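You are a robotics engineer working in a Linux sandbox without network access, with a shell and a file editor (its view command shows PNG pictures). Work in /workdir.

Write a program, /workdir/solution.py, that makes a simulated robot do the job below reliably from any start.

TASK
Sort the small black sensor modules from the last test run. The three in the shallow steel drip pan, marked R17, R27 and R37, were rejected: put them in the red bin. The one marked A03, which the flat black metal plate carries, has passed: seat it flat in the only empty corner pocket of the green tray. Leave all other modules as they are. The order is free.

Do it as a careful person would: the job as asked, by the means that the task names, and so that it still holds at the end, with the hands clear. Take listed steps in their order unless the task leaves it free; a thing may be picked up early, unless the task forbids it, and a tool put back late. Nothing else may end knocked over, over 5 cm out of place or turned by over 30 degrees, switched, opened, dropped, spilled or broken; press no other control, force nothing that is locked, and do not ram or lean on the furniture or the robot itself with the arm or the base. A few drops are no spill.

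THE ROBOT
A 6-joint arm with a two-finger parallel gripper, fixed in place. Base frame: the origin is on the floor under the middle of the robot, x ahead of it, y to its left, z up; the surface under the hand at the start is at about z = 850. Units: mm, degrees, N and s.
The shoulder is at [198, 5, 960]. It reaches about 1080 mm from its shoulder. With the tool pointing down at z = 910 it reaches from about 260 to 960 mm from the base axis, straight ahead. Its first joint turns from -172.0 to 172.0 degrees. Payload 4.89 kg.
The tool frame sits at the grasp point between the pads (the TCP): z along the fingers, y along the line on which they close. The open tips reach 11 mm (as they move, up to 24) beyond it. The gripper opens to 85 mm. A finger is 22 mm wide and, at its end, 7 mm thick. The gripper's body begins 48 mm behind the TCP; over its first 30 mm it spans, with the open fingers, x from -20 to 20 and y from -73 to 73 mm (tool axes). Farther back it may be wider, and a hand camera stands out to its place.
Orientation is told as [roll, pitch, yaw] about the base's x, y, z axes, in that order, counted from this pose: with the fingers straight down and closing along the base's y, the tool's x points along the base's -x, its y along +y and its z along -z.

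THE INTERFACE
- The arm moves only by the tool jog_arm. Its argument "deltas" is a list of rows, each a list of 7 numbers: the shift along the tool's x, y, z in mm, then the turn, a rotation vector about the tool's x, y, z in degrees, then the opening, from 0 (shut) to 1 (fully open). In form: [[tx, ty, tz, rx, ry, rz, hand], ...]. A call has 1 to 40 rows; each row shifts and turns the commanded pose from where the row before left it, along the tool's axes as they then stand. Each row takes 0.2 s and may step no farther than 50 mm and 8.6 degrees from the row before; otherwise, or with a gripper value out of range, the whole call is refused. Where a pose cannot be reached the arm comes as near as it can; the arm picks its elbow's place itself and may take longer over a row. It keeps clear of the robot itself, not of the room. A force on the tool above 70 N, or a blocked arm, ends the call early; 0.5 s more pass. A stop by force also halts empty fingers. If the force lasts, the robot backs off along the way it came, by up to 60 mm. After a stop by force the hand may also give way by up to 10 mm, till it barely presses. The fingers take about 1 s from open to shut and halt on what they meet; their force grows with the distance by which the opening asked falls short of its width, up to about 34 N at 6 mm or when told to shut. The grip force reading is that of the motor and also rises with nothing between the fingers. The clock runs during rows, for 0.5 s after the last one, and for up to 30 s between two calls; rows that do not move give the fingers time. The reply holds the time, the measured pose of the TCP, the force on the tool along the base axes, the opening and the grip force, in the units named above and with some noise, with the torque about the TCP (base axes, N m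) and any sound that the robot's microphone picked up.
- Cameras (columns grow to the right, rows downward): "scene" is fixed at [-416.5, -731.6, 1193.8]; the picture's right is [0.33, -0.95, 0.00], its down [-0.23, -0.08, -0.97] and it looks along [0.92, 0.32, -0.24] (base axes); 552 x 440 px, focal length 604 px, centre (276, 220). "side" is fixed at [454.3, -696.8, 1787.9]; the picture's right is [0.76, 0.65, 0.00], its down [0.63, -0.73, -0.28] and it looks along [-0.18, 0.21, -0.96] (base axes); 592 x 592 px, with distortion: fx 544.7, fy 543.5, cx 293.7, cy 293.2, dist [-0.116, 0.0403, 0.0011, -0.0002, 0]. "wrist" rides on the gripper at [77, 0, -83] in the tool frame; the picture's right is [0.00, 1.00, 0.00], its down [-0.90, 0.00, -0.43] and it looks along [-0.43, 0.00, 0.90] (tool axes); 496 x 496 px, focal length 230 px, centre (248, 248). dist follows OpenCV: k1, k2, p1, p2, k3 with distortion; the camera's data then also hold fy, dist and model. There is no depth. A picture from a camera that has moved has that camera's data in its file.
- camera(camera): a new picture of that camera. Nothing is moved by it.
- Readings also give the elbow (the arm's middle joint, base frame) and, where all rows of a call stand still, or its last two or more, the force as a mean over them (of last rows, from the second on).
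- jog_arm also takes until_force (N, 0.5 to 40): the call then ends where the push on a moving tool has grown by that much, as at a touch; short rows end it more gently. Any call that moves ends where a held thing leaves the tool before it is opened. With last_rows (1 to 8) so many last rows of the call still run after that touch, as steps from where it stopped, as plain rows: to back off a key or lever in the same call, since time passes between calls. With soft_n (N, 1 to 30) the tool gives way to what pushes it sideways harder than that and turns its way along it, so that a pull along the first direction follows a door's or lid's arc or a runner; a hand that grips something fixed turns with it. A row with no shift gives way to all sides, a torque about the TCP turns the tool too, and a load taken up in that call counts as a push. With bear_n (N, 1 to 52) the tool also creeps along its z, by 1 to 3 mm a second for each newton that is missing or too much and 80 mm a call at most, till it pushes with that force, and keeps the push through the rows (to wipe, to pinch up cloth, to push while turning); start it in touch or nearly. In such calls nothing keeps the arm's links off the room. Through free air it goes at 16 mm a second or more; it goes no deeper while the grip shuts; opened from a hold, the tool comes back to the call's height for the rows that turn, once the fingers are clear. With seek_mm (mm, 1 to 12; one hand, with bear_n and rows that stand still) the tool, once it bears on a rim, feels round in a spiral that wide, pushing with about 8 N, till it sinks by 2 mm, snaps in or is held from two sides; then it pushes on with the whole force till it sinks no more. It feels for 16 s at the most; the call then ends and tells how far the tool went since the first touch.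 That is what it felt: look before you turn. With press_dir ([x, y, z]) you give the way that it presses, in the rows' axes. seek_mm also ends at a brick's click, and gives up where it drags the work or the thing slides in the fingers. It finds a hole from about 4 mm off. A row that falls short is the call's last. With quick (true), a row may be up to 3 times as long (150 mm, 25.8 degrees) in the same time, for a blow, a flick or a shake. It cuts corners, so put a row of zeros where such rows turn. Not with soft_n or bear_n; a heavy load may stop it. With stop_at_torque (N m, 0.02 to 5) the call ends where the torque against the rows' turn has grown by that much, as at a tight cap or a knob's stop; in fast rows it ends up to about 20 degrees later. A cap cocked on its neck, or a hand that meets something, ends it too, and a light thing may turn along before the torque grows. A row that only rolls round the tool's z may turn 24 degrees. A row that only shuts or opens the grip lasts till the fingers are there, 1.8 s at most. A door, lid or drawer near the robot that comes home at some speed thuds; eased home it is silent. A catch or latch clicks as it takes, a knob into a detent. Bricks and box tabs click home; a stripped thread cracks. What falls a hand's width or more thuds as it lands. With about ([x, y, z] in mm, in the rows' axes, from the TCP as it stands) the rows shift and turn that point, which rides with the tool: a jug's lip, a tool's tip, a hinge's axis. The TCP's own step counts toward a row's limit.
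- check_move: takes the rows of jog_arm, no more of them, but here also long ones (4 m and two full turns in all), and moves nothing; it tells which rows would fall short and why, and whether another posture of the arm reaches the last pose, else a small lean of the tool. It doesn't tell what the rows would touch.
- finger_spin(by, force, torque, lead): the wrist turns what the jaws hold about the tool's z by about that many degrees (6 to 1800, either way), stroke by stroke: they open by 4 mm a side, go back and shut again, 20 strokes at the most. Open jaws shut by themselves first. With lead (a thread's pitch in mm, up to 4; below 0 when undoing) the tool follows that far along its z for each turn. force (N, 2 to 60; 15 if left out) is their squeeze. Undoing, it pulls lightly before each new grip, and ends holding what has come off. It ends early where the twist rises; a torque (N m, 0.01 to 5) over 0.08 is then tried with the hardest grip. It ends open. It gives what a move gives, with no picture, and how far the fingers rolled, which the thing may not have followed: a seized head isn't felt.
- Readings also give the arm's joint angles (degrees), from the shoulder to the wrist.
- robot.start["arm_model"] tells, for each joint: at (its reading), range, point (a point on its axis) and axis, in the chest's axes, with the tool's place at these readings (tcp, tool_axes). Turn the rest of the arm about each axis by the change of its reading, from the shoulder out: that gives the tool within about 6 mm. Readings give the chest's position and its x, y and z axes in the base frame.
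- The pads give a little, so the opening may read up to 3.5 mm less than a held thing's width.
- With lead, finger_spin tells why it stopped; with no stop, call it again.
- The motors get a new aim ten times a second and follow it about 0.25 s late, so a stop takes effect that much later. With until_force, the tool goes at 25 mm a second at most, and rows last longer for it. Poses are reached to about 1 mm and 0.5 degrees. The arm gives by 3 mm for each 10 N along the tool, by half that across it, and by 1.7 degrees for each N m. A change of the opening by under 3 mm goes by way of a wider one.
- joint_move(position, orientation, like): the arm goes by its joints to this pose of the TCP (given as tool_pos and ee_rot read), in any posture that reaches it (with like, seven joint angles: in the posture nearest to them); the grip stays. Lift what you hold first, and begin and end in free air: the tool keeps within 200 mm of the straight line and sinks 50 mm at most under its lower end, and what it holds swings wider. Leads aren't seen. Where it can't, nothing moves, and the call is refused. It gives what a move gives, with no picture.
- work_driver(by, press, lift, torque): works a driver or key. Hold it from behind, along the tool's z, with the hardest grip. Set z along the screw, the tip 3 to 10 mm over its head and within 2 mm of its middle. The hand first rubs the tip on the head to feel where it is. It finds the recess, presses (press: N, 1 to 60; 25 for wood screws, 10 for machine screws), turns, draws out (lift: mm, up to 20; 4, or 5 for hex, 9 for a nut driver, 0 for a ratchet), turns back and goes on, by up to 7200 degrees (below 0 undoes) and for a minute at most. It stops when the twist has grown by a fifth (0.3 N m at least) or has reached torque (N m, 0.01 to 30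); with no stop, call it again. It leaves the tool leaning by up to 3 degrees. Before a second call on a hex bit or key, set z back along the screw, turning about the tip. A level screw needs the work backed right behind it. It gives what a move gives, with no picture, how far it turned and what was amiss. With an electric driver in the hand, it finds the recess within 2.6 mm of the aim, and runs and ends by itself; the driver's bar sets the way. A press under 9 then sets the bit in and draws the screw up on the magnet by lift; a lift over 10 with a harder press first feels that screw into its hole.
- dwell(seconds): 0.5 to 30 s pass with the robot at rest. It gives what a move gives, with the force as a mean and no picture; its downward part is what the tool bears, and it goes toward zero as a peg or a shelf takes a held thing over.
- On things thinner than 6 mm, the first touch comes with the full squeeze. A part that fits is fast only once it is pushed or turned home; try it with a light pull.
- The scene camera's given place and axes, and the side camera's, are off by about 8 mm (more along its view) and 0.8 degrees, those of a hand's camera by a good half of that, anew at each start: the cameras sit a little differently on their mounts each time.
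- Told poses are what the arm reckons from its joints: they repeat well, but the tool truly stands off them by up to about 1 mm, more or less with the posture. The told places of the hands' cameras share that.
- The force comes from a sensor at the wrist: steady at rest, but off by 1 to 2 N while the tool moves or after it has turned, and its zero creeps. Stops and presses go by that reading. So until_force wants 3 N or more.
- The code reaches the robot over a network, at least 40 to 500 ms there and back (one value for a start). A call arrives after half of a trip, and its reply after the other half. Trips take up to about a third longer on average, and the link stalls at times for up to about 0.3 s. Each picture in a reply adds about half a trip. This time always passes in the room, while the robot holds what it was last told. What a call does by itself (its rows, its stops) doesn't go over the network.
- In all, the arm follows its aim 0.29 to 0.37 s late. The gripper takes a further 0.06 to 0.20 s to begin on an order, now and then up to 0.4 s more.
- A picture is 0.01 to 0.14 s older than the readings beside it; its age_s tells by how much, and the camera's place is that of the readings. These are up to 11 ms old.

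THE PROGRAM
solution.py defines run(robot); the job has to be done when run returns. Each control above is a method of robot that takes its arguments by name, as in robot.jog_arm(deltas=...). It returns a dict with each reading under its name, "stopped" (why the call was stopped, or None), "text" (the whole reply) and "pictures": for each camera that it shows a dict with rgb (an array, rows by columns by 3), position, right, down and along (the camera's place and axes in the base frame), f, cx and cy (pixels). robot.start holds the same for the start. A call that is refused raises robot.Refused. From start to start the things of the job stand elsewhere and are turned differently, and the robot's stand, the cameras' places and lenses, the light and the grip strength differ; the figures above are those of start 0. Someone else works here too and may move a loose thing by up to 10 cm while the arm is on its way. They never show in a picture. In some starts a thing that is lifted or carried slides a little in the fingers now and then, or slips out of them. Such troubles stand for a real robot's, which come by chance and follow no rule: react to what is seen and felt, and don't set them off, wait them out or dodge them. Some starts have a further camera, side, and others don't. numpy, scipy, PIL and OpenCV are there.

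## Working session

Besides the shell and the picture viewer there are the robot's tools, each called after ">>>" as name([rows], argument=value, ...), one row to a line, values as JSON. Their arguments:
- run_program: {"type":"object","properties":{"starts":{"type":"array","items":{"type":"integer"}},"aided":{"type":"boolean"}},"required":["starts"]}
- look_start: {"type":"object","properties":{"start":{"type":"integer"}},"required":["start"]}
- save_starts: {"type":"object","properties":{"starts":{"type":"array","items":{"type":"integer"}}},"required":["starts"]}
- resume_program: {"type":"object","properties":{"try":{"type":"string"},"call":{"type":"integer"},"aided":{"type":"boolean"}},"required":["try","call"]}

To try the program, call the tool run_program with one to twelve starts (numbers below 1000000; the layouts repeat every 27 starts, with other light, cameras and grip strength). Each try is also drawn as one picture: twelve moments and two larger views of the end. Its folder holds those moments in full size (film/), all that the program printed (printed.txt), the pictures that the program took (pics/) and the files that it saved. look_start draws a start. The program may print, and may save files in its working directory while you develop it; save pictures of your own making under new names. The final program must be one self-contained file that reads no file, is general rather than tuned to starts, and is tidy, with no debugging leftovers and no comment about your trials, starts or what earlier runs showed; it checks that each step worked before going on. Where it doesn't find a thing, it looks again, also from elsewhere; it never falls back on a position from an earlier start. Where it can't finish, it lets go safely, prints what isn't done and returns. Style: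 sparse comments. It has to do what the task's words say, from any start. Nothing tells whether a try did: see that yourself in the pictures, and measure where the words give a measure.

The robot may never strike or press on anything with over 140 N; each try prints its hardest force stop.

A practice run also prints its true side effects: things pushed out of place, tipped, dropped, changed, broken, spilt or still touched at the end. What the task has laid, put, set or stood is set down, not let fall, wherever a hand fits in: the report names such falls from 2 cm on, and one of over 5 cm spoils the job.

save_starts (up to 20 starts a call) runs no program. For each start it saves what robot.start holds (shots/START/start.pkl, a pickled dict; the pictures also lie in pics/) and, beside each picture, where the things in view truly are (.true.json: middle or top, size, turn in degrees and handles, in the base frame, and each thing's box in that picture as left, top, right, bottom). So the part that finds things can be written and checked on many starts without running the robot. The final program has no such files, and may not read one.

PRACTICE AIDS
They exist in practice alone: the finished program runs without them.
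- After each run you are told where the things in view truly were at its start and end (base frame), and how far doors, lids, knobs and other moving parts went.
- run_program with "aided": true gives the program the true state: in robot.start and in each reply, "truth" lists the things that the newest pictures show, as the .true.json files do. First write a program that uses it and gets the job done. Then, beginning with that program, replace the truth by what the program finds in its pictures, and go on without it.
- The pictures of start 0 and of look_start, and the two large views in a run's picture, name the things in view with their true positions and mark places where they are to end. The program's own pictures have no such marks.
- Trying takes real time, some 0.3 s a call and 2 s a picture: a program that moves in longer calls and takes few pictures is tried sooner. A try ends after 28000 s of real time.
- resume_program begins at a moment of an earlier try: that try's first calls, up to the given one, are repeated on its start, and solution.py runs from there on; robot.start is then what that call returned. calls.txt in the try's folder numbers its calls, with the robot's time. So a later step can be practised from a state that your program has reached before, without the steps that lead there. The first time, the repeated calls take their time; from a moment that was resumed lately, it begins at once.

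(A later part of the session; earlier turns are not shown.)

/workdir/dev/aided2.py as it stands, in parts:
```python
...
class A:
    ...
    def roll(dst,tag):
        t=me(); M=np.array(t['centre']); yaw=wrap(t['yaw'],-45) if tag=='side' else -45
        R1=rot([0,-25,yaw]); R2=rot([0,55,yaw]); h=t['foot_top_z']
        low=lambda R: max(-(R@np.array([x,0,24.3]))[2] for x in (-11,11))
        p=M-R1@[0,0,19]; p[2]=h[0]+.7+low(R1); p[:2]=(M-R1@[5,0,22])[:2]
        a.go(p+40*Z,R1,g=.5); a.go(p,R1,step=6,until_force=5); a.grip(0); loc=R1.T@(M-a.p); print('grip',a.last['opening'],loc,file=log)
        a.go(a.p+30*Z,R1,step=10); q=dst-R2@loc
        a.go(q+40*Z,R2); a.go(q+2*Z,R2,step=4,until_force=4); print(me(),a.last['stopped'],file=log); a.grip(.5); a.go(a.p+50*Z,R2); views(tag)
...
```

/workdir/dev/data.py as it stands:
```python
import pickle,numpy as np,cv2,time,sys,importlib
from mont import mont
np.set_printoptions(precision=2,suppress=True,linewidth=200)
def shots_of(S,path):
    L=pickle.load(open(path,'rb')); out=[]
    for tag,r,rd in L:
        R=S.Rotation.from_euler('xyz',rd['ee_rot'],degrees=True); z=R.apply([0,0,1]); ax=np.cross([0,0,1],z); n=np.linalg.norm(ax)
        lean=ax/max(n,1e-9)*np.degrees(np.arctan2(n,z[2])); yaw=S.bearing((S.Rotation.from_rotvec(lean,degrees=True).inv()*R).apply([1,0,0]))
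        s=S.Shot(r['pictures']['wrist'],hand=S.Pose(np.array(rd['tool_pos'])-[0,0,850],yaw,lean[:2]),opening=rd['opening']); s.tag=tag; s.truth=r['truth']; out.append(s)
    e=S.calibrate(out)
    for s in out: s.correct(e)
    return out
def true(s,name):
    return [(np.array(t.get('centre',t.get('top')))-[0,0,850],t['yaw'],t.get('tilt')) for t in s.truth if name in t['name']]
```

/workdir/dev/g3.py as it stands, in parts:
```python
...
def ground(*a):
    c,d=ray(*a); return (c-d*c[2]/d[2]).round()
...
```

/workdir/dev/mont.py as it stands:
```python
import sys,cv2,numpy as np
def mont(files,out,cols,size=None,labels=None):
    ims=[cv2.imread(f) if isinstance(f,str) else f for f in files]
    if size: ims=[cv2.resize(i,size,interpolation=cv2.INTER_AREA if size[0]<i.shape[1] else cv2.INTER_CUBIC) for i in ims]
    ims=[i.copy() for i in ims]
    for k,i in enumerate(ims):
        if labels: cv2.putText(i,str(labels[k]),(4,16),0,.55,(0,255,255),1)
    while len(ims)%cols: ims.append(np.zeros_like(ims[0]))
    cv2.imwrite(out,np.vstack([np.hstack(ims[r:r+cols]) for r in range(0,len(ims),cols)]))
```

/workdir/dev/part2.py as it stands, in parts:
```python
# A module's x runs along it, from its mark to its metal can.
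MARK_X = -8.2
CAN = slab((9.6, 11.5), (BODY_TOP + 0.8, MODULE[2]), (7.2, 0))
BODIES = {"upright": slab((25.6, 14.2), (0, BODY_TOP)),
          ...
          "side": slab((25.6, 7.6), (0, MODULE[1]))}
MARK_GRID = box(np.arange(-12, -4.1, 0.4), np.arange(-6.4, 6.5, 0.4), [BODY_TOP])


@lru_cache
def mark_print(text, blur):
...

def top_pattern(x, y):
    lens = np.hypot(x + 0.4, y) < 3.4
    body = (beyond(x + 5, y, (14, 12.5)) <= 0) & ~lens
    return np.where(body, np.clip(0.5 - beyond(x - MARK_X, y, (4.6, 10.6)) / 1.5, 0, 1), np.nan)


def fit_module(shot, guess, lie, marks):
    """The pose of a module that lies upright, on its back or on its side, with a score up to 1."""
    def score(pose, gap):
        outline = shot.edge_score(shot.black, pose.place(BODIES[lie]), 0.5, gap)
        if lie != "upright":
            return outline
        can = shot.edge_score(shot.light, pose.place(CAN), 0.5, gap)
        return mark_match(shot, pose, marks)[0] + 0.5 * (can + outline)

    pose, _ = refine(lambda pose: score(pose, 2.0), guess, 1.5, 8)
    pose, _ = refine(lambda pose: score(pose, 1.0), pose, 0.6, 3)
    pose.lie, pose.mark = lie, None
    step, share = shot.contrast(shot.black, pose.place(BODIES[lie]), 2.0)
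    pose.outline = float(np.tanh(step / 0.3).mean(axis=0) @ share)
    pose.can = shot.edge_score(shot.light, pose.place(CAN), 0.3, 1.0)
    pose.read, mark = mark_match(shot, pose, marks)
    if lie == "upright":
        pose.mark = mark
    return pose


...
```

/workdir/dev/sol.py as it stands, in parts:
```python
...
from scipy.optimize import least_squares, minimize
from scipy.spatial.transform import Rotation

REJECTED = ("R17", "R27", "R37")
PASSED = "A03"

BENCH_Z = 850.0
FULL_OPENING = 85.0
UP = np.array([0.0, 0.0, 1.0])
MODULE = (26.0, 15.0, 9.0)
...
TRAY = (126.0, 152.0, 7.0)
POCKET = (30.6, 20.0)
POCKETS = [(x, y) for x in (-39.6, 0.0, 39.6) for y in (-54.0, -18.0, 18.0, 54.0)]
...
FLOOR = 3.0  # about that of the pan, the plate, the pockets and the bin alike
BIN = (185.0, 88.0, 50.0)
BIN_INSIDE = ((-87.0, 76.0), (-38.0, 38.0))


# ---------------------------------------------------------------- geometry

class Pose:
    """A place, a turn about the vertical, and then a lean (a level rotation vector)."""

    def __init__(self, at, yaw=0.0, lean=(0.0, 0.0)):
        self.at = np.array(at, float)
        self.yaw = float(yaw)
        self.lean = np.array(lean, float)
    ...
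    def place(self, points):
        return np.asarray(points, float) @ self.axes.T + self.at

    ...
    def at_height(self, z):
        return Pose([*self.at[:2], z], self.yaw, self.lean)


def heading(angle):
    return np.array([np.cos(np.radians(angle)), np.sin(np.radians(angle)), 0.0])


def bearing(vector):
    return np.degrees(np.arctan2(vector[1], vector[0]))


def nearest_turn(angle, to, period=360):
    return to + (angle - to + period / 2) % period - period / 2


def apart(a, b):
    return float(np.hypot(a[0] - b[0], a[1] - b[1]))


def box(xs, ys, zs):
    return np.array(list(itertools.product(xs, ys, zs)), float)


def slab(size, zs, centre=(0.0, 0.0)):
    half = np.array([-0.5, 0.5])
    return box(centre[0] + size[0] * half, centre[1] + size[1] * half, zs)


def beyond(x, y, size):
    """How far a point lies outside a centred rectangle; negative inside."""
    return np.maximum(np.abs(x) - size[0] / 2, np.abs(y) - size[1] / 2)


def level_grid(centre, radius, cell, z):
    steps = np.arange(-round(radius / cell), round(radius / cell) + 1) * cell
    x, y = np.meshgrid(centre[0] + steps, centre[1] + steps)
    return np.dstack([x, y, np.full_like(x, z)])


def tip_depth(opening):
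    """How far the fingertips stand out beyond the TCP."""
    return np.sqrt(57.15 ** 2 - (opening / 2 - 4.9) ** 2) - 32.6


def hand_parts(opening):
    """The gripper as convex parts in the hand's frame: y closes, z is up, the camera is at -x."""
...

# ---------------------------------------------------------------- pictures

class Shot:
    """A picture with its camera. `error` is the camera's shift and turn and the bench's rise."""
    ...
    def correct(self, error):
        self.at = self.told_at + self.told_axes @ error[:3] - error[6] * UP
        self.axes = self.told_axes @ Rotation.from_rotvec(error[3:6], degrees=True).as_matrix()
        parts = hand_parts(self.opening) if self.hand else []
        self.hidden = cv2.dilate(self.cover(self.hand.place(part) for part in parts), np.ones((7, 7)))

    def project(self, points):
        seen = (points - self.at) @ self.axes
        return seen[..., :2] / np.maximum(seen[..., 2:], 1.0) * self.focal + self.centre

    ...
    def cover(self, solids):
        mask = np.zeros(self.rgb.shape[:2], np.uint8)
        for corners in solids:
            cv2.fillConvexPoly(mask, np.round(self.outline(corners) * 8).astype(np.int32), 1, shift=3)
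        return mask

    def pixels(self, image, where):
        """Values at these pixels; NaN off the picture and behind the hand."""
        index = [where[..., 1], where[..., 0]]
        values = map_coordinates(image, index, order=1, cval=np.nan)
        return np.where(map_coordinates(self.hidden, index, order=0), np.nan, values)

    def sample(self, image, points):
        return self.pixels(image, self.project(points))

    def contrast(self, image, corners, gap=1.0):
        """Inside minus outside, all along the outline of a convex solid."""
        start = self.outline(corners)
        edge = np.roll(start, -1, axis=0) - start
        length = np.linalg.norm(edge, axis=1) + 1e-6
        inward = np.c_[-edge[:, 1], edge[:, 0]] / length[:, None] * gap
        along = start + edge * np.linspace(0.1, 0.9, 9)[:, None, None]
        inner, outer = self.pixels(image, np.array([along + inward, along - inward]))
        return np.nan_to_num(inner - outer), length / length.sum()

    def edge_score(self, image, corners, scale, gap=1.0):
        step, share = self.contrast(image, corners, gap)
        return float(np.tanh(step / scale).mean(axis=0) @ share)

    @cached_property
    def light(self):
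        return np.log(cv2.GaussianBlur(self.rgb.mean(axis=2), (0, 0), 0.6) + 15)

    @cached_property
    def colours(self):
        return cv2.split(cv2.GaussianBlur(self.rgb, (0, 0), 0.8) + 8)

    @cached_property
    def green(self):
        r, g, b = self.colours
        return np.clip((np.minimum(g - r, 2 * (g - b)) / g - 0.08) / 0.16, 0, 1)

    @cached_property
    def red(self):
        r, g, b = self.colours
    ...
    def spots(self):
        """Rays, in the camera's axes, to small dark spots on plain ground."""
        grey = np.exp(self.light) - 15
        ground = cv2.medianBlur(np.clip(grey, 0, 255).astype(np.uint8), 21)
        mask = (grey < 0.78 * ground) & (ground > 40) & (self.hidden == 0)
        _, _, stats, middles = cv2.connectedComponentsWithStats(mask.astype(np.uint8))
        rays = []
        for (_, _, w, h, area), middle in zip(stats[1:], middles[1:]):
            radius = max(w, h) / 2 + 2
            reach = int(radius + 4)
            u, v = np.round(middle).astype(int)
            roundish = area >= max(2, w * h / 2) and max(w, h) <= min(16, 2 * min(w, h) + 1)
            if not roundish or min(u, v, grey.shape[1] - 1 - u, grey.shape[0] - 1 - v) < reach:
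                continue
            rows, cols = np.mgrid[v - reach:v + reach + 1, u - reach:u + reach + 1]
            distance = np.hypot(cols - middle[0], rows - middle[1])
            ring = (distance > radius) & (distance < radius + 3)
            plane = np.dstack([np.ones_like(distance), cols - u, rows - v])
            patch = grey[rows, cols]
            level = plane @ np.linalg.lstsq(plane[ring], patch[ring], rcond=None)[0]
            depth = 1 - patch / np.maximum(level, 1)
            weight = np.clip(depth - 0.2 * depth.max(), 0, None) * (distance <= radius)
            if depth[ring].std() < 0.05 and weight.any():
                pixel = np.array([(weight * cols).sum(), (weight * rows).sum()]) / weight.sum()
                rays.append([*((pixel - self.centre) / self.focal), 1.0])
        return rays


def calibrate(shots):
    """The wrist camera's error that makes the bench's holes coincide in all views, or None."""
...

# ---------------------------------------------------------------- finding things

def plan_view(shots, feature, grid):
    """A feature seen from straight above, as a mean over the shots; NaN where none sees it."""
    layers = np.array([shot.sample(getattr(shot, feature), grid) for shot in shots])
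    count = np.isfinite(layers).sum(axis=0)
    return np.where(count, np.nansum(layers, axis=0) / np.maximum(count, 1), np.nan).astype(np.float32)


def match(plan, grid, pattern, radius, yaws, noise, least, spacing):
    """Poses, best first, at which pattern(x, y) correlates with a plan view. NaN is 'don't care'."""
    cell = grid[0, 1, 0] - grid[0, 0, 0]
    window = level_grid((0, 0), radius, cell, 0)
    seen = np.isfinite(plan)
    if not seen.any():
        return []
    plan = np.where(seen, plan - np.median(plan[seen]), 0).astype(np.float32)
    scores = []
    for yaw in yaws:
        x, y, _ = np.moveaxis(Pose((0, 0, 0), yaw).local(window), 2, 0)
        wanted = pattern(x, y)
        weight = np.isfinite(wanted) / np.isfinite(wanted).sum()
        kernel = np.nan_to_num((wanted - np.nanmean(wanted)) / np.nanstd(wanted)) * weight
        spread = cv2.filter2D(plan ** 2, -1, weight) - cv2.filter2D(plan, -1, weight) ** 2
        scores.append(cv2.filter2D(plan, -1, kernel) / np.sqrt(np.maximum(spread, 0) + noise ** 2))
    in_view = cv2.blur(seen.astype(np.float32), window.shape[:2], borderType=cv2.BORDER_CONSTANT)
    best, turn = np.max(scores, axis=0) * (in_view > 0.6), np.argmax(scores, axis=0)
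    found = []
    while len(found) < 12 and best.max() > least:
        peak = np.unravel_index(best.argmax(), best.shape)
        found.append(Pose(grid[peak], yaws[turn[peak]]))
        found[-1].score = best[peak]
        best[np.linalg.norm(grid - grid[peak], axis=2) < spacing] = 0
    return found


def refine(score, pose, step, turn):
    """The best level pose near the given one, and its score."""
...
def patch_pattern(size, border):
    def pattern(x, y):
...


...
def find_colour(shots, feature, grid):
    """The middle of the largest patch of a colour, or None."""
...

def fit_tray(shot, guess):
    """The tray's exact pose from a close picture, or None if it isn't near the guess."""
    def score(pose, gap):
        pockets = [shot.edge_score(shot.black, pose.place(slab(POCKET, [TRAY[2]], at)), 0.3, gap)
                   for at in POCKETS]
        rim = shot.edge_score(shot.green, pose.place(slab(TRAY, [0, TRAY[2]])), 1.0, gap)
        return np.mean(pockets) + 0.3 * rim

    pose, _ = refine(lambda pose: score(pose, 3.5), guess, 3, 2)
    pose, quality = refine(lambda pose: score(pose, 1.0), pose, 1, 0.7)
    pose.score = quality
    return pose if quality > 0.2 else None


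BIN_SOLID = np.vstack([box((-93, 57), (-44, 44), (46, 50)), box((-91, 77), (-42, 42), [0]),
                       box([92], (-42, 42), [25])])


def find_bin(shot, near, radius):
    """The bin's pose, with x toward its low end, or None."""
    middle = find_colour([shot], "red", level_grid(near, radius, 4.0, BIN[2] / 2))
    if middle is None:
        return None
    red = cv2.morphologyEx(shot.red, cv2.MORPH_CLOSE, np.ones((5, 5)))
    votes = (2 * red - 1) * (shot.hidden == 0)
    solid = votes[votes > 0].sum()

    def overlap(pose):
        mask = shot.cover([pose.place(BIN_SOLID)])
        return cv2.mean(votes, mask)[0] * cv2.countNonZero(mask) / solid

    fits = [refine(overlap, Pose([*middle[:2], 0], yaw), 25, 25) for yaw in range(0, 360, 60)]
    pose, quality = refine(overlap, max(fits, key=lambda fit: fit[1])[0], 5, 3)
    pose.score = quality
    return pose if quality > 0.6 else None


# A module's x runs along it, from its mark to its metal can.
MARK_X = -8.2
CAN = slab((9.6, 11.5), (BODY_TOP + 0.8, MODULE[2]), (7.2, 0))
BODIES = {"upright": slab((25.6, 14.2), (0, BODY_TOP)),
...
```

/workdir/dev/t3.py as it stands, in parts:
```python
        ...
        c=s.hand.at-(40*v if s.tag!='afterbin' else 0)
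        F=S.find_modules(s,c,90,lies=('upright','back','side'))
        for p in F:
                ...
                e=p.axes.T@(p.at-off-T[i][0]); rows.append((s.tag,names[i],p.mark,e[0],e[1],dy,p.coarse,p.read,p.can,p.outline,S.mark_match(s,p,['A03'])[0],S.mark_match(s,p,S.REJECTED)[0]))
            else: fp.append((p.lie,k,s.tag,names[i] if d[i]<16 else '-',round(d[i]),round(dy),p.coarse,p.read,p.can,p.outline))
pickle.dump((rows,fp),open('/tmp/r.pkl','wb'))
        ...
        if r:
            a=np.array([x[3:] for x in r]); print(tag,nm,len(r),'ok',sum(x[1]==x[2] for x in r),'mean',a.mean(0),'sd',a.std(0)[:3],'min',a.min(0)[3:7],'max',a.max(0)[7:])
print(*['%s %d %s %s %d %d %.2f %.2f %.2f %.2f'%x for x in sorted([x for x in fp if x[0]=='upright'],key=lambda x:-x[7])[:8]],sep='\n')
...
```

```bash
cd /workdir/dev; python - <<'E'
s=open('part2.py').read()
a=s.index('@lru_cache'); b=s.index('def top_pattern')
s=s[:a].rstrip()+'''
# Each sign is one stroke through points of a 10 by 10 grid, written as digit pairs.
STROKES = {"A": "00 49 59 90 82 12", "R": "00 09 79 98 95 74 04 54 90", "0": "30 02 07 39 69 97 92 60 30",
           "1": "17 59 50 00 90", "2": "07 29 79 97 85 12 00 90", "3": "07 29 79 97 75 45 74 92 70 20 02",
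           "7": "09 99 54 30"}


@lru_cache
def mark_print(text, blur):
    """How a mark looks on MARK_GRID."""
    ink = np.zeros((160, 280), np.uint8)
    for sign, (left, width) in zip(text, ((-5.0, 3.05), (-0.8, 2.25), (2.65, 2.25))):
        stroke = np.array([(int(a), int(b)) for a, b in STROKES[sign].split()]) / 9
        stroke = (stroke * (width, -3.6) + (left, 1.8)) * 20 + (140, 80)
        cv2.polylines(ink, [np.round(stroke).astype(np.int32)], False, 1, 18)
    ink = cv2.GaussianBlur(ink.astype(float), (0, 0), 20 * blur)
    return map_coordinates(ink, [80 - 20 * (MARK_GRID[:, 0] - MARK_X), 140 - 20 * MARK_GRID[:, 1]], order=1)


@lru_cache
def mark_common(blur):
    """An orthonormal basis of what all marks share: a bright bar on even ground."""
    bars = [np.mean([mark_print(mark, blur + more) for mark in REJECTED + (PASSED,)], axis=0).reshape(20, -1)
            for more in (0, 0.5)]
    bars = [np.outer(bar.mean(axis=1), cv2.GaussianBlur(bar.max(axis=0), (0, 0), 2).ravel()) for bar in bars]
    bars = [(bar + bar[::-1, ::-1]).ravel() for bar in bars]
    return np.linalg.qr(np.array([np.ones(len(MARK_GRID)), *bars, bars[0] * MARK_GRID[:, 1]]).T)[0]


def correlation(a, b, noise):
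    a, b = a - a.mean(), b - b.mean()
    return float(np.mean(a * b) / np.sqrt((a.var() + noise ** 2) * b.var()))


def mark_match(shot, pose, marks):
    """How well the best of these marks fits, in all and in its fine detail, and that mark."""
    where = shot.project(pose.place(MARK_GRID))
    seen = map_coordinates(shot.rgb[..., 1], where.T[::-1], order=1)
    blur = round(0.8 * np.linalg.norm(pose.at - shot.at) / shot.focal, 1)
    common = mark_common(blur)
    detail = seen - common @ (seen @ common)
    fits = []
    for mark in marks:
        ink = mark_print(mark, blur)
        fits.append((correlation(detail, ink - common @ (ink @ common), 1), correlation(seen, ink, 4), mark))
    return max(fits)


'''+s[b:]
s=s.replace("return mark_match(shot, pose, marks)[0] + 0.5 * (can + outline)","detail, whole, _ = mark_match(shot, pose, marks)\n        return 2 * whole + 0.5 * (can + outline) + (0.5 * detail if gap < 2 else 0)")
s=s.replace("pose.read, mark = mark_match","pose.detail, pose.read, mark = mark_match").replace("MARK_X = -8.2","MARK_X = -8.7").replace("(7.2, 0))","(6.5, 0))").replace("np.arange(-12, -4.1, 0.4)","np.arange(-12.2, -4.3, 0.4)")
open('part2.py','w').write(s)
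t=open('t3.py').read()
t=t.replace("lies=('upright','back','side')","lies=('upright',)").replace("p.coarse,p.read,p.can,p.outline))","p.detail,p.read,p.can,p.outline))").replace("'min',a.min(0)[3:7]","'min',a.min(0)[3:]").replace("-x[7])","-x[7]-x[6])")
open('t3.py','w').write(t)
E
cat part1.py part2.py > sol.py; time python t3.py
```

```text
tag name n | ex ey dyaw coarse read can outline A03 R
modA A 7 ok 7 mean [-0.39 -0.17  0.11  0.91  0.96  0.44  0.13  0.89  0.35] sd [0.48 0.5  0.61] min [0.89 0.92 0.02 0.02 0.84 0.28] max [0.92 0.41]
modA R 40 ok 40 mean [-0.11  0.   -0.14  0.88  0.95  0.52  0.83  0.31  0.87] sd [0.46 0.47 0.67] min [ 0.83  0.9  -0.1   0.67  0.2   0.78] max [0.41 0.91]
modB A 7 ok 7 mean [-0.32 -0.18  0.07  0.91  0.96  0.99  0.01  0.89  0.35] sd [0.44 0.5  0.26] min [ 0.9   0.93  0.98 -0.06  0.84  0.31] max [0.93 0.4 ]
modB R 35 ok 35 mean [ 0.34  0.02 -0.01  0.88  0.94  0.55  0.83  0.32  0.84] sd [0.47 0.57 0.52] min [0.85 0.9  0.23 0.6  0.25 0.73] max [0.39 0.92]
pan R 40 ok 39 mean [ 0.05 -0.08 -0.27  0.83  0.93  0.61  0.77  0.37  0.7 ] sd [0.45 0.44 0.51] min [0.7  0.89 0.43 0.7  0.16 0.41] max [0.47 0.8 ]
afterbin R 39 ok 36 mean [-0.5   0.03  0.49  0.89  0.94  0.79  0.83  0.39  0.78] sd [0.61 0.46 0.64] min [0.83 0.91 0.44 0.37 0.26 0.68] max [0.47 0.87]
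after A 7 ok 7 mean [-0.3  -0.43 -1.32  0.89  0.95  0.35  0.3   0.87  0.33] sd [0.46 0.39 2.33] min [0.87 0.89 0.13 0.02 0.75 0.26] max [0.92 0.39]
after o 14 ok 0 mean [-0.17 -0.17  0.02  0.9   0.88  0.71  0.67  0.61  0.33] sd [0.51 0.5  0.75] min [0.87 0.78 0.51 0.53 0.39 0.16] max [0.82 0.51]
tray o 41 ok 0 mean [-0.33 -0.19 -0.47  0.9   0.9   0.96  0.41  0.7   0.42] sd [0.48 0.49 1.12] min [0.85 0.73 0.91 0.05 0.4  0.21] max [0.83 0.53]
upright 7 afterbin - 18 178 0.63 0.91 0.03 0.21
upright 7 afterbin - 18 179 0.60 0.90 -0.22 0.13
upright 7 tray - 19 -179 0.57 0.92 -0.34 0.20
upright 1 tray - 17 -179 0.56 0.92 -0.29 0.15
upright 8 afterbin - 18 -179 0.59 0.90 -0.04 0.18
upright 3 afterbin - 18 179 0.60 0.88 0.07 0.29
upright 7 after - 19 -180 0.59 0.89 -0.01 0.15
upright 7 tray - 19 -178 0.56 0.90 0.01 0.09




real	3m24.261s
user	3m23.591s
sys	0m0.548s
```

```bash
cd /workdir/dev; python - <<'E'
s=open('part1.py').read()
a=s.index('def fit_tray')
s=s[:a]+'''def fit_tray(shot, guess):
    """The tray's exact pose from a close picture, or None if it isn't at the guess."""
    rims = [slab(POCKET, [TRAY[2]], at) for at in POCKETS]
    rims = [rim for rim in rims if np.isfinite(shot.sample(shot.black, guess.place(rim))).all()]
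    if len(rims) < 3:
        return None

    def score(pose, gap):
        pockets = np.mean([shot.edge_score(shot.black, pose.place(rim), 0.3, gap) for rim in rims])
        return pockets + 0.5 * shot.edge_score(shot.green, pose.place(slab(TRAY, [0, TRAY[2]])), 1.0, gap)

    tray, _ = refine(lambda pose: score(pose, 3.5), guess, 3, 2)
    tray, quality = refine(lambda pose: score(pose, 1.0), tray, 1, 0.7)
    grid = level_grid((0, 0), 120, 3, TRAY[2])
    green = shot.sample(shot.green, tray.place(grid))
    outside = beyond(grid[..., 0], grid[..., 1], TRAY) > 4
    return tray if quality > 0.45 and np.nansum(green[outside]) < 0.08 * np.nansum(green) else None


def is_empty(shot, tray, pocket):
    floor = level_grid(pocket, 7, 1, TRAY[2])
    return np.nan_to_num(shot.sample(shot.green, tray.place(floor))).mean() > 0.75


def find_bin(shot, near, radius, yaws):
    """The bin's pose, with x toward its low end, or None if too little of it shows."""
    middle = find_colour([shot], "red", level_grid(near, radius, 4.0, BIN[2] / 2))
    if middle is None:
        return None
    red = cv2.morphologyEx(shot.red, cv2.MORPH_CLOSE, np.ones((5, 5)))
    votes = (2 * red - 1) * (shot.hidden == 0)
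    all_red = votes[votes > 0].sum()

    def overlap(pose):
        mask = shot.cover([pose.place(BIN_SOLID)])
        return cv2.mean(votes, mask)[0] * cv2.countNonZero(mask) / all_red

    fits = [refine(overlap, Pose([*middle[:2], 0], yaw), 25, 25) for yaw in yaws]
    pose, quality = refine(overlap, max(fits, key=lambda fit: fit[1])[0], 5, 3)
    whole = cv2.contourArea(shot.outline(pose.place(BIN_SOLID)))
    return pose if quality > 0.7 and all_red > 0.4 * whole else None
'''
s=s.replace("        found[-1].score = best[peak]\n","")
s=s.replace('''# ---------------------------------------------------------------- finding things
''','''# ---------------------------------------------------------------- finding things

BIN_SOLID = np.vstack([box((-93, 57), (-44, 44), (46, 50)), box((-91, 77), (-42, 42), [0]),
                       box([92], (-42, 42), [25])])

''')
a=s.index('    def contrast'); b=s.index('    @cached_property')
s=s[:a]+'''    def edge_score(self, image, corners, scale, gap):
        """From -1 to 1: how far the image is higher just inside a convex solid's outline than outside."""
        start = self.outline(corners)
        edge = np.roll(start, -1, axis=0) - start
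        length = np.linalg.norm(edge, axis=1) + 1e-6
        inward = edge[:, ::-1] * (-gap, gap) / length[:, None]
        along = start + edge * np.arange(0.1, 0.95, 0.1)[:, None, None]
        inner, outer = self.pixels(image, np.array([along + inward, along - inward]))
        return float(np.nansum(np.tanh((inner - outer) / scale) * length) / length.sum() / len(along))

'''+s[b:]
s=s.replace('''    @cached_property
    def light(self):
        return np.log(cv2.GaussianBlur(self.rgb.mean(axis=2), (0, 0), 0.6) + 15)
''','''    @cached_property
    def grey(self):
        return self.rgb.mean(axis=2)

    @cached_property
    def light(self):
        return np.log(cv2.GaussianBlur(self.grey, (0, 0), 0.6) + 15)
''').replace("grey = np.exp(self.light) - 15","grey = cv2.GaussianBlur(self.grey, (0, 0), 0.6)")
s=s.replace('''        kernel = np.nan_to_num((wanted - np.nanmean(wanted)) / np.nanstd(wanted)) * weight
''','''        kernel = np.nan_to_num((wanted - np.nanmean(wanted)) / np.nanstd(wanted)) * weight
        weight, kernel = weight.astype(np.float32), kernel.astype(np.float32)
''')
s=s.replace('''

# ---------------------------------------------------------------- pictures''','''

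def solid_points(solids):
    """Points spread over the edges and diagonals of convex solids."""
    pairs = np.array([pair for corners in solids for pair in itertools.combinations(corners, 2)])
    return np.linspace(pairs[:, 0], pairs[:, 1], 9).reshape(-1, 3)


def hand_points(opening):
    camera = box((-102, -64), (-16, 16), (73, 112))
    return solid_points(hand_parts(opening) + [camera])


def clearance(points, shifts, obstacles):
    """For each level shift of the points, their least distance from the (pose, size) boxes."""
    least = np.full(len(shifts), 100.0)
    for pose, size in obstacles:
        low = points[points[:, 2] < pose.at[2] + size[2] + 1.5]
        if len(low):
            local = pose.local(low + shifts[:, None])
            least = np.minimum(least, beyond(local[..., 0], local[..., 1], size).min(axis=1))
    return least


# ---------------------------------------------------------------- pictures''')
s=s.replace('''        return Pose([*self.at[:2], z], self.yaw, self.lean)
''','''        return Pose([*self.at[:2], z], self.yaw, self.lean)

    def shifted(self, by):
        return Pose(self.at + by, self.yaw, self.lean)

    def holds(self, point, size):
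        return beyond(*self.local(point)[:2], size) < 0
''')
open('part1.py','w').write(s)
E
cat > part2.py <<'E'


# ---------------------------------------------------------------- finding modules

# A module's x runs along it, from its mark to its metal can; z counts from what it lies on.
BODY_TOP = 7.2
MARK_X = -8.9
MARK_GRID = box(MARK_X + np.linspace(-3.6, 3.6, 19), np.linspace(-6.4, 6.4, 33), [BODY_TOP])
CAN = slab((9.6, 11.5), (BODY_TOP + 0.8, MODULE[2]), (6.3, 0))
BODIES = {"upright": slab((25.6, 14.2), (0, BODY_TOP)),
          "back": slab((25.6, 14.2), (MODULE[2] - BODY_TOP, MODULE[2])),
          "side": slab((25.6, 7.6), (0, MODULE[1]))}
# Each sign is one stroke through points of a 10 by 10 grid, written as pairs of digits.
STROKES = {"A": "00 49 59 90 82 12", "R": "00 09 79 98 95 74 04 54 90", "0": "30 02 07 39 69 97 92 60 30",
           "1": "17 59 50 00 90", "2": "07 29 79 97 85 12 00 90", "3": "07 29 79 97 75 45 74 92 70 20 02",
           "7": "09 99 54 30"}


@lru_cache
def mark_print(text, blur):
    """How a mark looks on MARK_GRID."""
    ink = np.zeros((160, 280), np.uint8)
    for sign, (left, width) in zip(text, ((-5.0, 3.05), (-0.8, 2.25), (2.65, 2.25))):
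        stroke = np.array([(int(a), int(b)) for a, b in STROKES[sign].split()]) / 9
        stroke = (stroke * (width, -3.6) + (left, 1.8)) * 20 + (140, 80)
        cv2.polylines(ink, [np.round(stroke).astype(np.int32)], False, 1, 18)
    ink = cv2.GaussianBlur(ink.astype(float), (0, 0), 20 * blur)
    return map_coordinates(ink, [80 - 20 * (MARK_GRID[:, 0] - MARK_X), 140 - 20 * MARK_GRID[:, 1]], order=1)


@lru_cache
def mark_common(blur):
    """An orthonormal basis of what all marks share: a bright bar on even ground."""
    x, y = MARK_GRID[:, 0] - MARK_X, MARK_GRID[:, 1]
    bars = [ndtr((2.25 - np.abs(x)) / soft) * ndtr((5.4 - np.abs(y)) / soft) for soft in (blur, blur + 0.5)]
    return np.linalg.qr(np.array([np.ones_like(x), *bars, bars[0] * y]).T)[0]


def correlation(seen, wanted, noise):
    seen, wanted = seen - seen.mean(), wanted - wanted.mean()
    return float(seen @ wanted / np.sqrt((seen @ seen + len(seen) * noise ** 2) * (wanted @ wanted)))


def read_mark(shot, pose):
    """How well the likeliest mark fits, in its fine detail and as a whole, and that mark."""
    seen = map_coordinates(shot.grey, shot.project(pose.place(MARK_GRID)).T[::-1], order=1)
    blur = round(0.8 * np.linalg.norm(pose.at - shot.at) / shot.focal, 1)
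    common = mark_common(blur)
    detail = seen - common @ (seen @ common)
    prints = {mark: mark_print(mark, blur) for mark in REJECTED + PASSED}
    return max((correlation(detail, ink - common @ (ink @ common), 1), correlation(seen, ink, 4), mark)
               for mark, ink in prints.items())


class Module(Pose):
    """A module fitted to a picture: upright, on its back or on its side."""

    def __init__(self, shot, guess, lie):
        def score(pose, gap):
            outline = shot.edge_score(shot.black, pose.place(BODIES[lie]), 0.5, gap)
            if lie != "upright":
                return outline
            detail, whole, _ = read_mark(shot, pose)
            can = shot.edge_score(shot.light, pose.place(CAN), 0.5, gap)
            return 4 * whole + can + outline + detail * (gap < 2)

        pose, _ = refine(lambda pose: score(pose, 2.0), guess, 1.5, 8)
        pose, _ = refine(lambda pose: score(pose, 1.0), pose, 0.6, 3)
        super().__init__(pose.at, pose.yaw)
        self.lie, self.mark = lie, None
        self.size = (MODULE[0], MODULE[2], MODULE[1]) if lie == "side" else MODULE
        self.sight = (shot.at - self.place(BODY_TOP * UP)) / (shot.at[2] - self.at[2] - BODY_TOP)
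        self.quality = shot.edge_score(shot.black, self.place(BODIES[lie]), 0.3, 2.0)
        if lie == "upright":
            detail, whole, mark = read_mark(shot, self)
            shape = self.quality + shot.edge_score(shot.light, self.place(CAN), 0.3, 1.0)
            self.mark = mark if detail > 0.65 else None
            self.credible = whole > 0.75 and (self.mark is not None or shape > 0.85)
            self.quality = 1 + detail + shape / 2
        else:
            face = self.place(box(range(-10, 11, 2), (-2, 0, 2), [self.size[2]]))
            coloured = np.nan_to_num(shot.sample(shot.green, face) + shot.sample(shot.red, face)).mean()
            self.credible = self.quality > 0.75 and coloured < 0.5


def top_pattern(x, y):
    lens = np.hypot(x + 1, y) < 3.4
    body = (beyond(x + 5.3, y, (14, 12.5)) <= 0) & ~lens
    return np.where(body, np.clip(0.5 - beyond(x - MARK_X, y, (4.6, 10.6)) / 1.5, 0, 1), np.nan)


def find_modules(shot, near, radius, ignore=lambda pose: False):
    """The modules around a place, clearest first, each placed as if it lay at the height FLOOR."""
    grid = level_grid(near, radius + 15, 0.9, FLOOR + BODY_TOP)
    light, black = plan_view([shot], "light", grid), plan_view([shot], "black", grid)
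    guesses = [(pose, "upright") for pose in match(light, grid, top_pattern, 14, range(0, 360, 12), 0.1, 0.66, 9)]
    for lie in ("back", "side"):
        pattern = patch_pattern(np.ptp(BODIES[lie], axis=0) + 2, 4)
        guesses += [(pose, lie) for pose in match(black, grid, pattern, 22, range(0, 180, 12), 0.1, 0.66, 12)]
    fits = [Module(shot, pose.at_height(FLOOR), lie) for pose, lie in guesses
            if apart(pose.at, near) < radius and not ignore(pose)]
    found = []
    for module in sorted(fits, key=lambda fit: -fit.quality):
        taken = any(other.holds(point, np.add(other.size, 2)) for other in found
                    for point in module.place([(MARK_X, 0, 0), (0, 0, 0)]))
        if module.credible and not taken and not ignore(module):
            found.append(module)
    return found
E
sed -i 's/^PASSED = "A03"/PASSED = ("A03",)/; /^BODY_TOP/d; s/^from scipy.spatial.transform import Rotation/&\nfrom scipy.special import ndtr/; s/while len(found) < 12 and/while len(found) < 40 and/' part1.py
cat > part3.py <<'E'


# ---------------------------------------------------------------- the arm

class Trouble(Exception):
    """A step did not work."""


class Arm:
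    TOOL = np.diag([-1.0, 1.0, -1.0])  # the tool's axes in the hand's frame
    WRIST_HEIGHT, WRIST_LINK, SIDE_STEP, STRETCH = 242.0, 100.0, 134.0, 806.0

    def __init__(self, robot):
        self.robot = robot
        self.reading = robot.start
        self.opening = FULL_OPENING
        self.holding = False
        self.error = np.zeros(7)
        self.shots = []
        first_joint = np.dot(robot.start["arm_model"]["point"][0], robot.start["chest axes"])
        self.shoulder = robot.start["chest position"] + first_joint - BENCH_Z * UP

    @property
    def hand(self):
        at = np.array(self.reading["tool_pos"]) - (BENCH_Z + self.error[6]) * UP
        axes = Rotation.from_euler("xyz", self.reading["ee_rot"], degrees=True)
        lean = Rotation.align_vectors([axes.apply(UP)], [UP])[0]
        yaw = bearing((lean.inv() * axes).apply(heading(0)))
        return Pose(at, nearest_turn(yaw, self.outward(at)), lean.as_rotvec(degrees=True)[:2])

    @property
    def tip_height(self):
        pads = np.vstack(hand_parts(self.reading["opening"]))
        return self.hand.place(pads)[:, 2].min()

    def outward(self, point):
        return bearing(point - self.shoulder)

    def reaches(self, places, axes):
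        wrist = places + self.WRIST_HEIGHT * axes[:, 2] - self.shoulder
        x, y = wrist[..., 0], wrist[..., 1]
        turn = np.arctan2(y, x) - np.arcsin(np.minimum(self.SIDE_STEP / np.hypot(x, y), 1))
        left = np.stack([-np.sin(turn), np.cos(turn), 0 * turn], axis=-1)
        link = np.cross(left, axes[:, 2])
        link *= self.WRIST_LINK / np.linalg.norm(link, axis=-1, keepdims=True)
        return np.linalg.norm(wrist - self.SIDE_STEP * left - link, axis=-1) < self.STRETCH

    def within_reach(self, pose):
        """The pose, with the fingers pointing as much farther out as it takes to get there."""
        for angle in range(0, 41, 5):
            leaning = Pose(pose.at, pose.yaw, pose.lean + pointing(self.outward(pose.at), angle))
            if self.reaches(leaning.at, leaning.axes):
                return leaning
        raise Trouble("a place is out of reach")

    def jog(self, poses, **options):
        grip = float(self.opening / FULL_OPENING)
        rows = []
        for before, after in zip(poses, poses[1:]):
            axes = before.axes @ self.TOOL
            turn = Rotation.from_matrix(axes.T @ after.axes @ self.TOOL).as_rotvec(degrees=True)
            rows.append([*((after.at - before.at) @ axes).tolist(), *turn.tolist(), grip])
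        for first in range(0, len(rows), 40):
            try:
                self.reading = self.robot.jog_arm(deltas=np.round(rows[first:first + 40], 4).tolist(), **options)
            except self.robot.Refused as refusal:
                raise Trouble(f"a move was refused: {refusal}") from refusal
            stopped = self.reading["stopped"]
            if self.holding and (self.reading["opening"] < 4 or "left the tool" in (stopped or "")):
                self.holding = False
                raise Trouble("the module slipped out of the fingers")
            if stopped:
                return stopped
        return None

    def move(self, goal, speed=230.0, opening=None):
        """Goes in a straight line, easing in and out, and comes to rest."""
        if opening is not None:
            self.opening = opening
        start = self.hand
        turn = np.hypot(goal.yaw - start.yaw, np.linalg.norm(goal.lean - start.lean))
        count = int(np.ceil(np.pi / 2 * max(np.linalg.norm(goal.at - start.at) / (0.2 * speed), turn / 8, 0.1)))
        poses = [start.toward(goal, share) for share in (1 - np.cos(np.linspace(0, np.pi, count + 1))) / 2]
        stopped = self.jog(poses + [goal])
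        if stopped or np.linalg.norm(self.hand.at - goal.at) > 10:
            raise Trouble(f"a move ended early ({stopped})")

    def lift(self, height, speed=150.0):
        if self.hand.at[2] < height - 2:
            self.move(self.hand.at_height(height), speed)

    def lower(self, goal, slow_from):
        """Goes down toward the goal until something is touched; tells whether that happened."""
        start = self.hand
        heights = [start.at[2]]
        while heights[-1] > goal.at[2]:
            heights.append(max(heights[-1] - (5.0 if heights[-1] - 5 > slow_from else 1.6), goal.at[2]))
        return self.jog([start] + [goal.at_height(z) for z in heights[1:]], until_force=5) is not None

    def set_fingers(self, opening):
        self.opening = opening
        self.holding = False
        self.jog([self.hand] * 2)
        return self.reading["opening"]

    def look(self):
        picture = self.robot.camera(camera="wrist")["pictures"]["wrist"]
        shot = Shot(picture, self.error, self.hand, self.reading["opening"])
        if len(self.shots) < 20:
            self.shots.append(shot)
        return shot

    def calibrate_camera(self):
        error = calibrate(self.shots)
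        if error is not None:
            self.error = error
            for shot in self.shots:
                shot.correct(error)
        return error is not None


# ---------------------------------------------------------------- choosing poses

def plan_grasp(arm, module, obstacles, tilt, failed):
    """The hand's pose with its tips at the module's foot, and the width that it grips."""
    plans = []
    for turn, shift in itertools.product((90,) if tilt else (0, 90), (0, -6, 6, -12, 12)):
        width = module.size[0 if turn else 1]
        yaw = nearest_turn(module.yaw + turn, arm.outward(module.at), 180)
        hand = arm.within_reach(Pose(module.at + TRAVEL_Z * UP, yaw, pointing(yaw, tilt)))
        hand = hand.shifted(module.at - hand.place([shift - tilt / 12, 0, -tip_depth(width)]))
        room = clearance(hand.place(hand_points(width + JAW_ROOM)), np.zeros((1, 3)), obstacles)[0]
        repeats = sum(apart(module.at, old.at) < 15 and abs(nearest_turn(yaw - old.yaw, 0, 180)) < 30
                      for old in failed)
        plans.append((2 * max(3 - room, 0) + 0.3 * abs(shift) + turn / 30 + 5 * repeats, hand, width))
    return min(plans, key=lambda plan: plan[0])[1:]


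def plan_release(arm, bin_pose, load, width, others, home):
    """The hand's pose for setting its load down in the bin, clear of the walls and of other modules.

    The camera and the wrist stay on the side of `home`, where there is known to be room.
    """
    (x0, x1), (y0, y1) = BIN_INSIDE
    spots = box(np.arange(x0 + 15, x1 - 14, 4), np.arange(y0 + 14, y1 - 13, 4), [0])
    places = bin_pose.place(spots)
    body = np.vstack([hand_points(width + RELEASE_ROOM), solid_points([load])])
    facing, outward = bearing(bin_pose.at - home), arm.outward(bin_pose.at)
    lengthwise = nearest_turn(bin_pose.yaw, outward, 180)
    leans = [(outward, 0)] + [(way, angle) for angle in range(5, 41, 5) for way in (outward, lengthwise)]
    distance = np.linalg.norm(places - home, axis=1)
    best_cost, best = np.inf, None
    for (way, angle), gap, turn in itertools.product(leans, (0, 4, 8, 12), range(-75, 76, 15)):
        base_cost = gap + 0.3 * angle + 0.03 * abs(turn)
        if base_cost >= best_cost:
            continue
        hand = Pose((0, 0, 0), facing + turn, pointing(way, angle))
        hand = hand.shifted(-hand.place(load.mean(axis=0)))
        hand = hand.shifted((FLOOR + gap - hand.place(body)[:, 2].min()) * UP)
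        possible = arm.reaches(places + hand.at_height(TRAVEL_Z + 15).at, hand.axes)
        points = hand.place(body)
        inside = points[points[:, 2] < BIN[2] + 4] @ bin_pose.axes
        walls = np.minimum((spots + inside.min(axis=0))[:, :2] - (x0, y0),
                           (x1, y1) - (spots + inside.max(axis=0))[:, :2]).min(axis=1)
        possible &= walls > 2
        if not possible.any():
            continue
        room = clearance(points, places[possible], [(other, other.size) for other in others])
        cost = (base_cost + np.maximum(8 - walls[possible], 0) + np.maximum(5 - room, 0) + 30 * (room < 1.5)
                + 0.03 * (distance[possible] - distance.min()))
        if cost.min() < best_cost:
            best_cost, best = cost.min(), (hand.shifted(places[possible][cost.argmin()]), gap)
    if best is None:
        raise Trouble("the inside of the bin is out of reach")
    return best


def plan_detour(shots, start, goal, side):
    """A point between start, goal and side by which the way leads over as bare a bench as can be."""
    grid = level_grid((start + goal) / 2, apart(start, goal) / 2 + 200, 5.0, 5)
    clutter = cv2.blur(np.nan_to_num(plan_view(shots, "edges", grid), nan=1), (9, 9)) > 0.3
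    clutter = cv2.GaussianBlur(clutter.astype(np.float32), (0, 0), 8)

    def cost(via):
        total = 0
        for a, b in ((start, via), (via, goal)):
            cells = (np.linspace(a, b, 30) - grid[0, 0])[:, 1::-1] / 5.0
            total += apart(a, b) * (1 + 6 * map_coordinates(clutter, cells.T, order=1, cval=1).mean())
        return total

    shares = [(a, b) for a in np.arange(0.2, 0.85, 0.1) for b in np.arange(0, 1.01 - a, 0.05)]
    via = min((start + a * (goal - start) + b * (side - start) for a, b in shares), key=cost)
    return via if cost(via) < 0.9 * cost((start + goal) / 2) else None
E
python - <<'E'
s=open('part1.py').read()
s=s.replace('''    def holds(self''','''    def toward(self, other, share):
        return Pose(self.at + share * (other.at - self.at), self.yaw + share * (other.yaw - self.yaw),
                    self.lean + share * (other.lean - self.lean))

    def holds(self''')
s=s.replace('''def nearest_turn''','''def pointing(way, angle):
    """The lean that swings the fingers by this angle toward this bearing."""
    return angle * heading(way - 90)[:2]


def nearest_turn''')
s=s.replace('''BIN_INSIDE = ((-87.0, 76.0), (-38.0, 38.0))
''','''BIN_INSIDE = ((-87.0, 76.0), (-38.0, 38.0))

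# Heights of the TCP, and how much wider than a module the fingers open.
SURVEY_Z = 290.0
SEARCH_Z = 110.0
TRAVEL_Z = 96.0
CLOSE_Z = 60.0
LOW_TRAVEL_Z = 46.0
JAW_ROOM = 11.0
RELEASE_ROOM = 7.0
''')
open('part1.py','w').write(s)
E
cat part1.py part2.py part3.py > sol.py; cat > t4.py <<'E'
from data import *
import sol as S, json
u=S.heading(45); v=S.heading(-45)
sh=shots_of(S,'../runs/005_start7/log.pkl')
for s in sh[5:]:
    t=time.time(); T=true(s,'sensor module'); F=S.find_modules(s,s.hand.at-40*v,190)
    o=[]
    for p in F:
        d=[S.apart(p.at,x[0]) for x in T]; i=int(np.argmin(d))
        if i==3 and d[i]<15: o.insert(0,'ME %s %s d%.1f q%.2f'%(p.lie,p.mark,d[i],p.quality))
        elif d[i]>6 or p.lie!='upright': o.append('?%s %s %.0f q%.2f'%(p.lie[0],p.mark or '',d[i],p.quality))
    print(s.tag,T[3][2],len(F),o,round(time.time()-t,1))
E
python t4.py;  cat > t5.py <<'E'
from data import *
import sol as S, json
u=S.heading(45); v=S.heading(-45)
class R: pass
for k in range(40):
    r=R(); r.start=pickle.load(open(f'../shots/{k}/start.pkl','rb')); arm=S.Arm(r)
    T=json.load(open(f'../shots/{k}/pics/000_wrist.true.json'))['things']
    P=np.array([t['top'] for t in T if 'pocket' in t['name']][0])-[0,0,853]; b=[t for t in T if 'bin' in t['name']][0]; B=S.Pose([*b['centre'][:2],0],b['yaw'])
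    sh=[S.Shot(p) for p in r.start['pictures'].values()]; grid=S.level_grid(arm.shoulder,1150,8,15); o=[]
    for sub in (sh,sh[:2]):
        for f,t in (('green',P-54*u+40*v),('red',B.at)):
            c=S.find_colour(sub,f,grid); o.append(None if c is None else round(S.apart(c,t)))
    others=[]; t=time.time(); out=[]
    if k<27:
      for i in range(3):
        load=S.slab((26,15),(-25.5,-16.5)); h,gap=S.plan_release(arm,B,load,15,others,P+236*u-138*v)
        m=S.Pose([*h.place(load.mean(0))[:2],3],h.yaw); m.size=S.MODULE; others.append(m)
        out.append('(%.0f,%.0f y%.0f l%.0f g%d f%.0f u%.0f)'%(*B.local(m.at)[:2],S.nearest_turn(h.yaw-B.yaw-90,0,180),np.linalg.norm(h.lean),gap,h.place(load.mean(0))[2]-7.5,((h.place(S.hand_points(22))-P)@u).max()))
    print(k,o,*(out if S.apart(B.at,arm.shoulder)>860 or k<2 else []),round(time.time()-t,1))
E
python t5.py
```

```text
benchH 0 3 ['ME upright A03 d1.8 q2.14'] 5.7
bench 0 1 ['ME upright A03 d1.6 q2.39'] 4.2
sideH 180 4 ['ME back None d1.4 q0.97'] 4.6
side 180 2 ['ME back None d2.8 q0.79'] 4.2
backH 90 3 ['ME side None d2.8 q0.88'] 4.9
back 90 0 [] 4.3
backplateH 90 1 [] 5.2
backplate 90 0 [] 5.8
back2H 90 3 ['ME side None d0.2 q0.75'] 5.7
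back2 90 0 [] 4.2
sideplateH 0 2 ['ME upright A03 d1.2 q2.01'] 4.6
sideplate 0 1 ['ME upright A03 d1.2 q2.11'] 5.2
uprightH 180 4 ['ME back None d0.9 q0.98'] 5.2
upright 180 2 ['ME back None d1.8 q0.83'] 4.7
drop0_25H 180 5 ['ME back None d1.4 q0.96'] 4.4
drop0_25 180 1 [] 5.8
drop1_25H 180 10 ['ME back None d0.6 q0.94', '?u  41 q2.14', '?b  35 q0.84', '?b  46 q0.78'] 6.1
drop1_25 180 4 ['ME back None d0.7 q0.91'] 6.1
drop2_25H 180 11 ['ME back None d1.2 q0.95', '?u  38 q2.13', '?u  41 q2.09', '?b  49 q0.80', '?b  36 q0.78'] 5.2
drop2_25 180 7 ['ME back None d1.1 q0.94', '?u  39 q2.13', '?b  34 q0.78'] 4.5
drop3_80H 180 3 ['ME back None d1.0 q0.98'] 4.2
drop3_80 180 0 [] 4.8
drop4_80H 90 2 ['ME side None d1.6 q0.83'] 4.4
drop4_80 90 1 ['ME back None d4.4 q0.76'] 4.5
drop5_80H 0 5 ['ME upright A03 d1.7 q2.38', '?b  35 q0.84'] 4.7
drop5_80 0 1 ['ME upright None d2.0 q2.35'] 4.8
drop6_80H 180 4 ['ME back None d1.4 q0.97'] 4.5
drop6_80 180 2 ['ME back None d1.9 q0.81'] 6.0
drop7_80H 180 5 ['ME back None d1.2 q0.97'] 4.4
drop7_80 180 1 [] 5.1
0 [24, 5, 24, 5] (-32,4 y16 l0 g0 f0 u366) (4,4 y16 l0 g0 f0 u402) (-60,-8 y16 l15 g0 f4 u360) 0.4
1 [41, 20, 41, 20] (20,0 y-20 l0 g0 f0 u328) (-16,-0 y-20 l0 g0 f0 u299) (-48,4 y-20 l10 g0 f2 u282) 0.3
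2 [34, 69, 34, 69] 0.3
3 [9, 100, 9, 100] (0,0 y27 l20 g0 f6 u627) (-40,12 y-18 l30 g0 f8 u598) (28,-0 y-63 l15 g8 f12 u588) 0.8
4 [20, 55, 20, 55] 0.2
5 [18, 25, 18, 25] (-4,-4 y-13 l25 g0 f7 u649) (-40,-8 y2 l35 g0 f10 u631) (8,-0 y2 l25 g8 f15 u641) 0.9
6 [49, 18, 49, 18] 0.3
7 [24, 22, 9, 22] (20,4 y-16 l0 g0 f0 u640) (-16,4 y-16 l5 g0 f1 u657) (-52,4 y-16 l10 g0 f2 u671) 0.3
8 [20, 75, 33, 75] 0.3
9 [19, 77, 36, 77] (-32,-4 y-11 l0 g0 f0 u618) (0,0 y-11 l5 g0 f1 u641) (32,-12 y-11 l15 g0 f4 u650) 0.3
10 [38, 10, 38, 10] 0.2
11 [12, 20, 18, 20] 0.3
12 [14, 89, 14, 89] (16,-8 y-16 l15 g0 f3 u288) (-20,-4 y-1 l15 g0 f4 u253) (-48,-16 y14 l25 g0 f6 u227) 0.5
13 [8, 59, 8, 59] (-32,-4 y-9 l0 g0 f0 u377) (0,-4 y-9 l0 g0 f0 u347) (32,-8 y-9 l5 g0 f1 u322) 0.1
14 [25, 46, 25, 46] 0.3
15 [14, 40, 14, 40] 0.2
16 [32, 42, 32, 42] 0.2
17 [27, 53, 27, 53] (-36,-8 y-7 l0 g0 f0 u379) (-4,-4 y-7 l5 g0 f1 u355) (32,4 y-22 l10 g0 f2 u330) 0.2
18 [36, 8, 36, 8] 0.3
19 [26, 15, 41, 15] 0.2
20 [9, 40, 9, 40] 0.2
21 [81, 3, 81, 3] (8,4 y21 l15 g0 f4 u592) (-28,8 y21 l20 g0 f5 u614) (-60,-8 y6 l30 g0 f8 u625) 0.6
22 [11, 55, 11, 55] (-4,0 y14 l5 g0 f1 u603) (-36,-4 y14 l10 g0 f3 u574) (28,8 y-1 l5 g0 f1 u634) 0.2
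23 [17, 54, 17, 54] (-20,-4 y12 l10 g0 f3 u602) (12,-4 y12 l10 g0 f3 u631) (-60,8 y-3 l35 g0 f9 u606) 0.4
24 [18, 69, 34, 69] 0.3
25 [7, 21, 7, 21] 0.1
26 [47, 15, 47, 15] 0.3
27 [17, 20, 17, 20] 0.0
28 [31, 79, 31, 79] 0.0
29 [21, 66, 37, 66] 0.0
30 [27, 130, 27, 130] 0.0
31 [72, 31, 72, 31] 0.0
32 [16, 19, 16, 19] 0.0
33 [26, 39, 26, 39] 0.0
34 [20, 72, 37, 72] 0.0
35 [32, 101, 32, 101] 0.0
36 [40, 45, 40, 45] 0.0
37 [30, 6, 54, 6] 0.0
38 [39, 6, 39, 6] 0.0
39 [13, 50, 13, 50] 0.0
```

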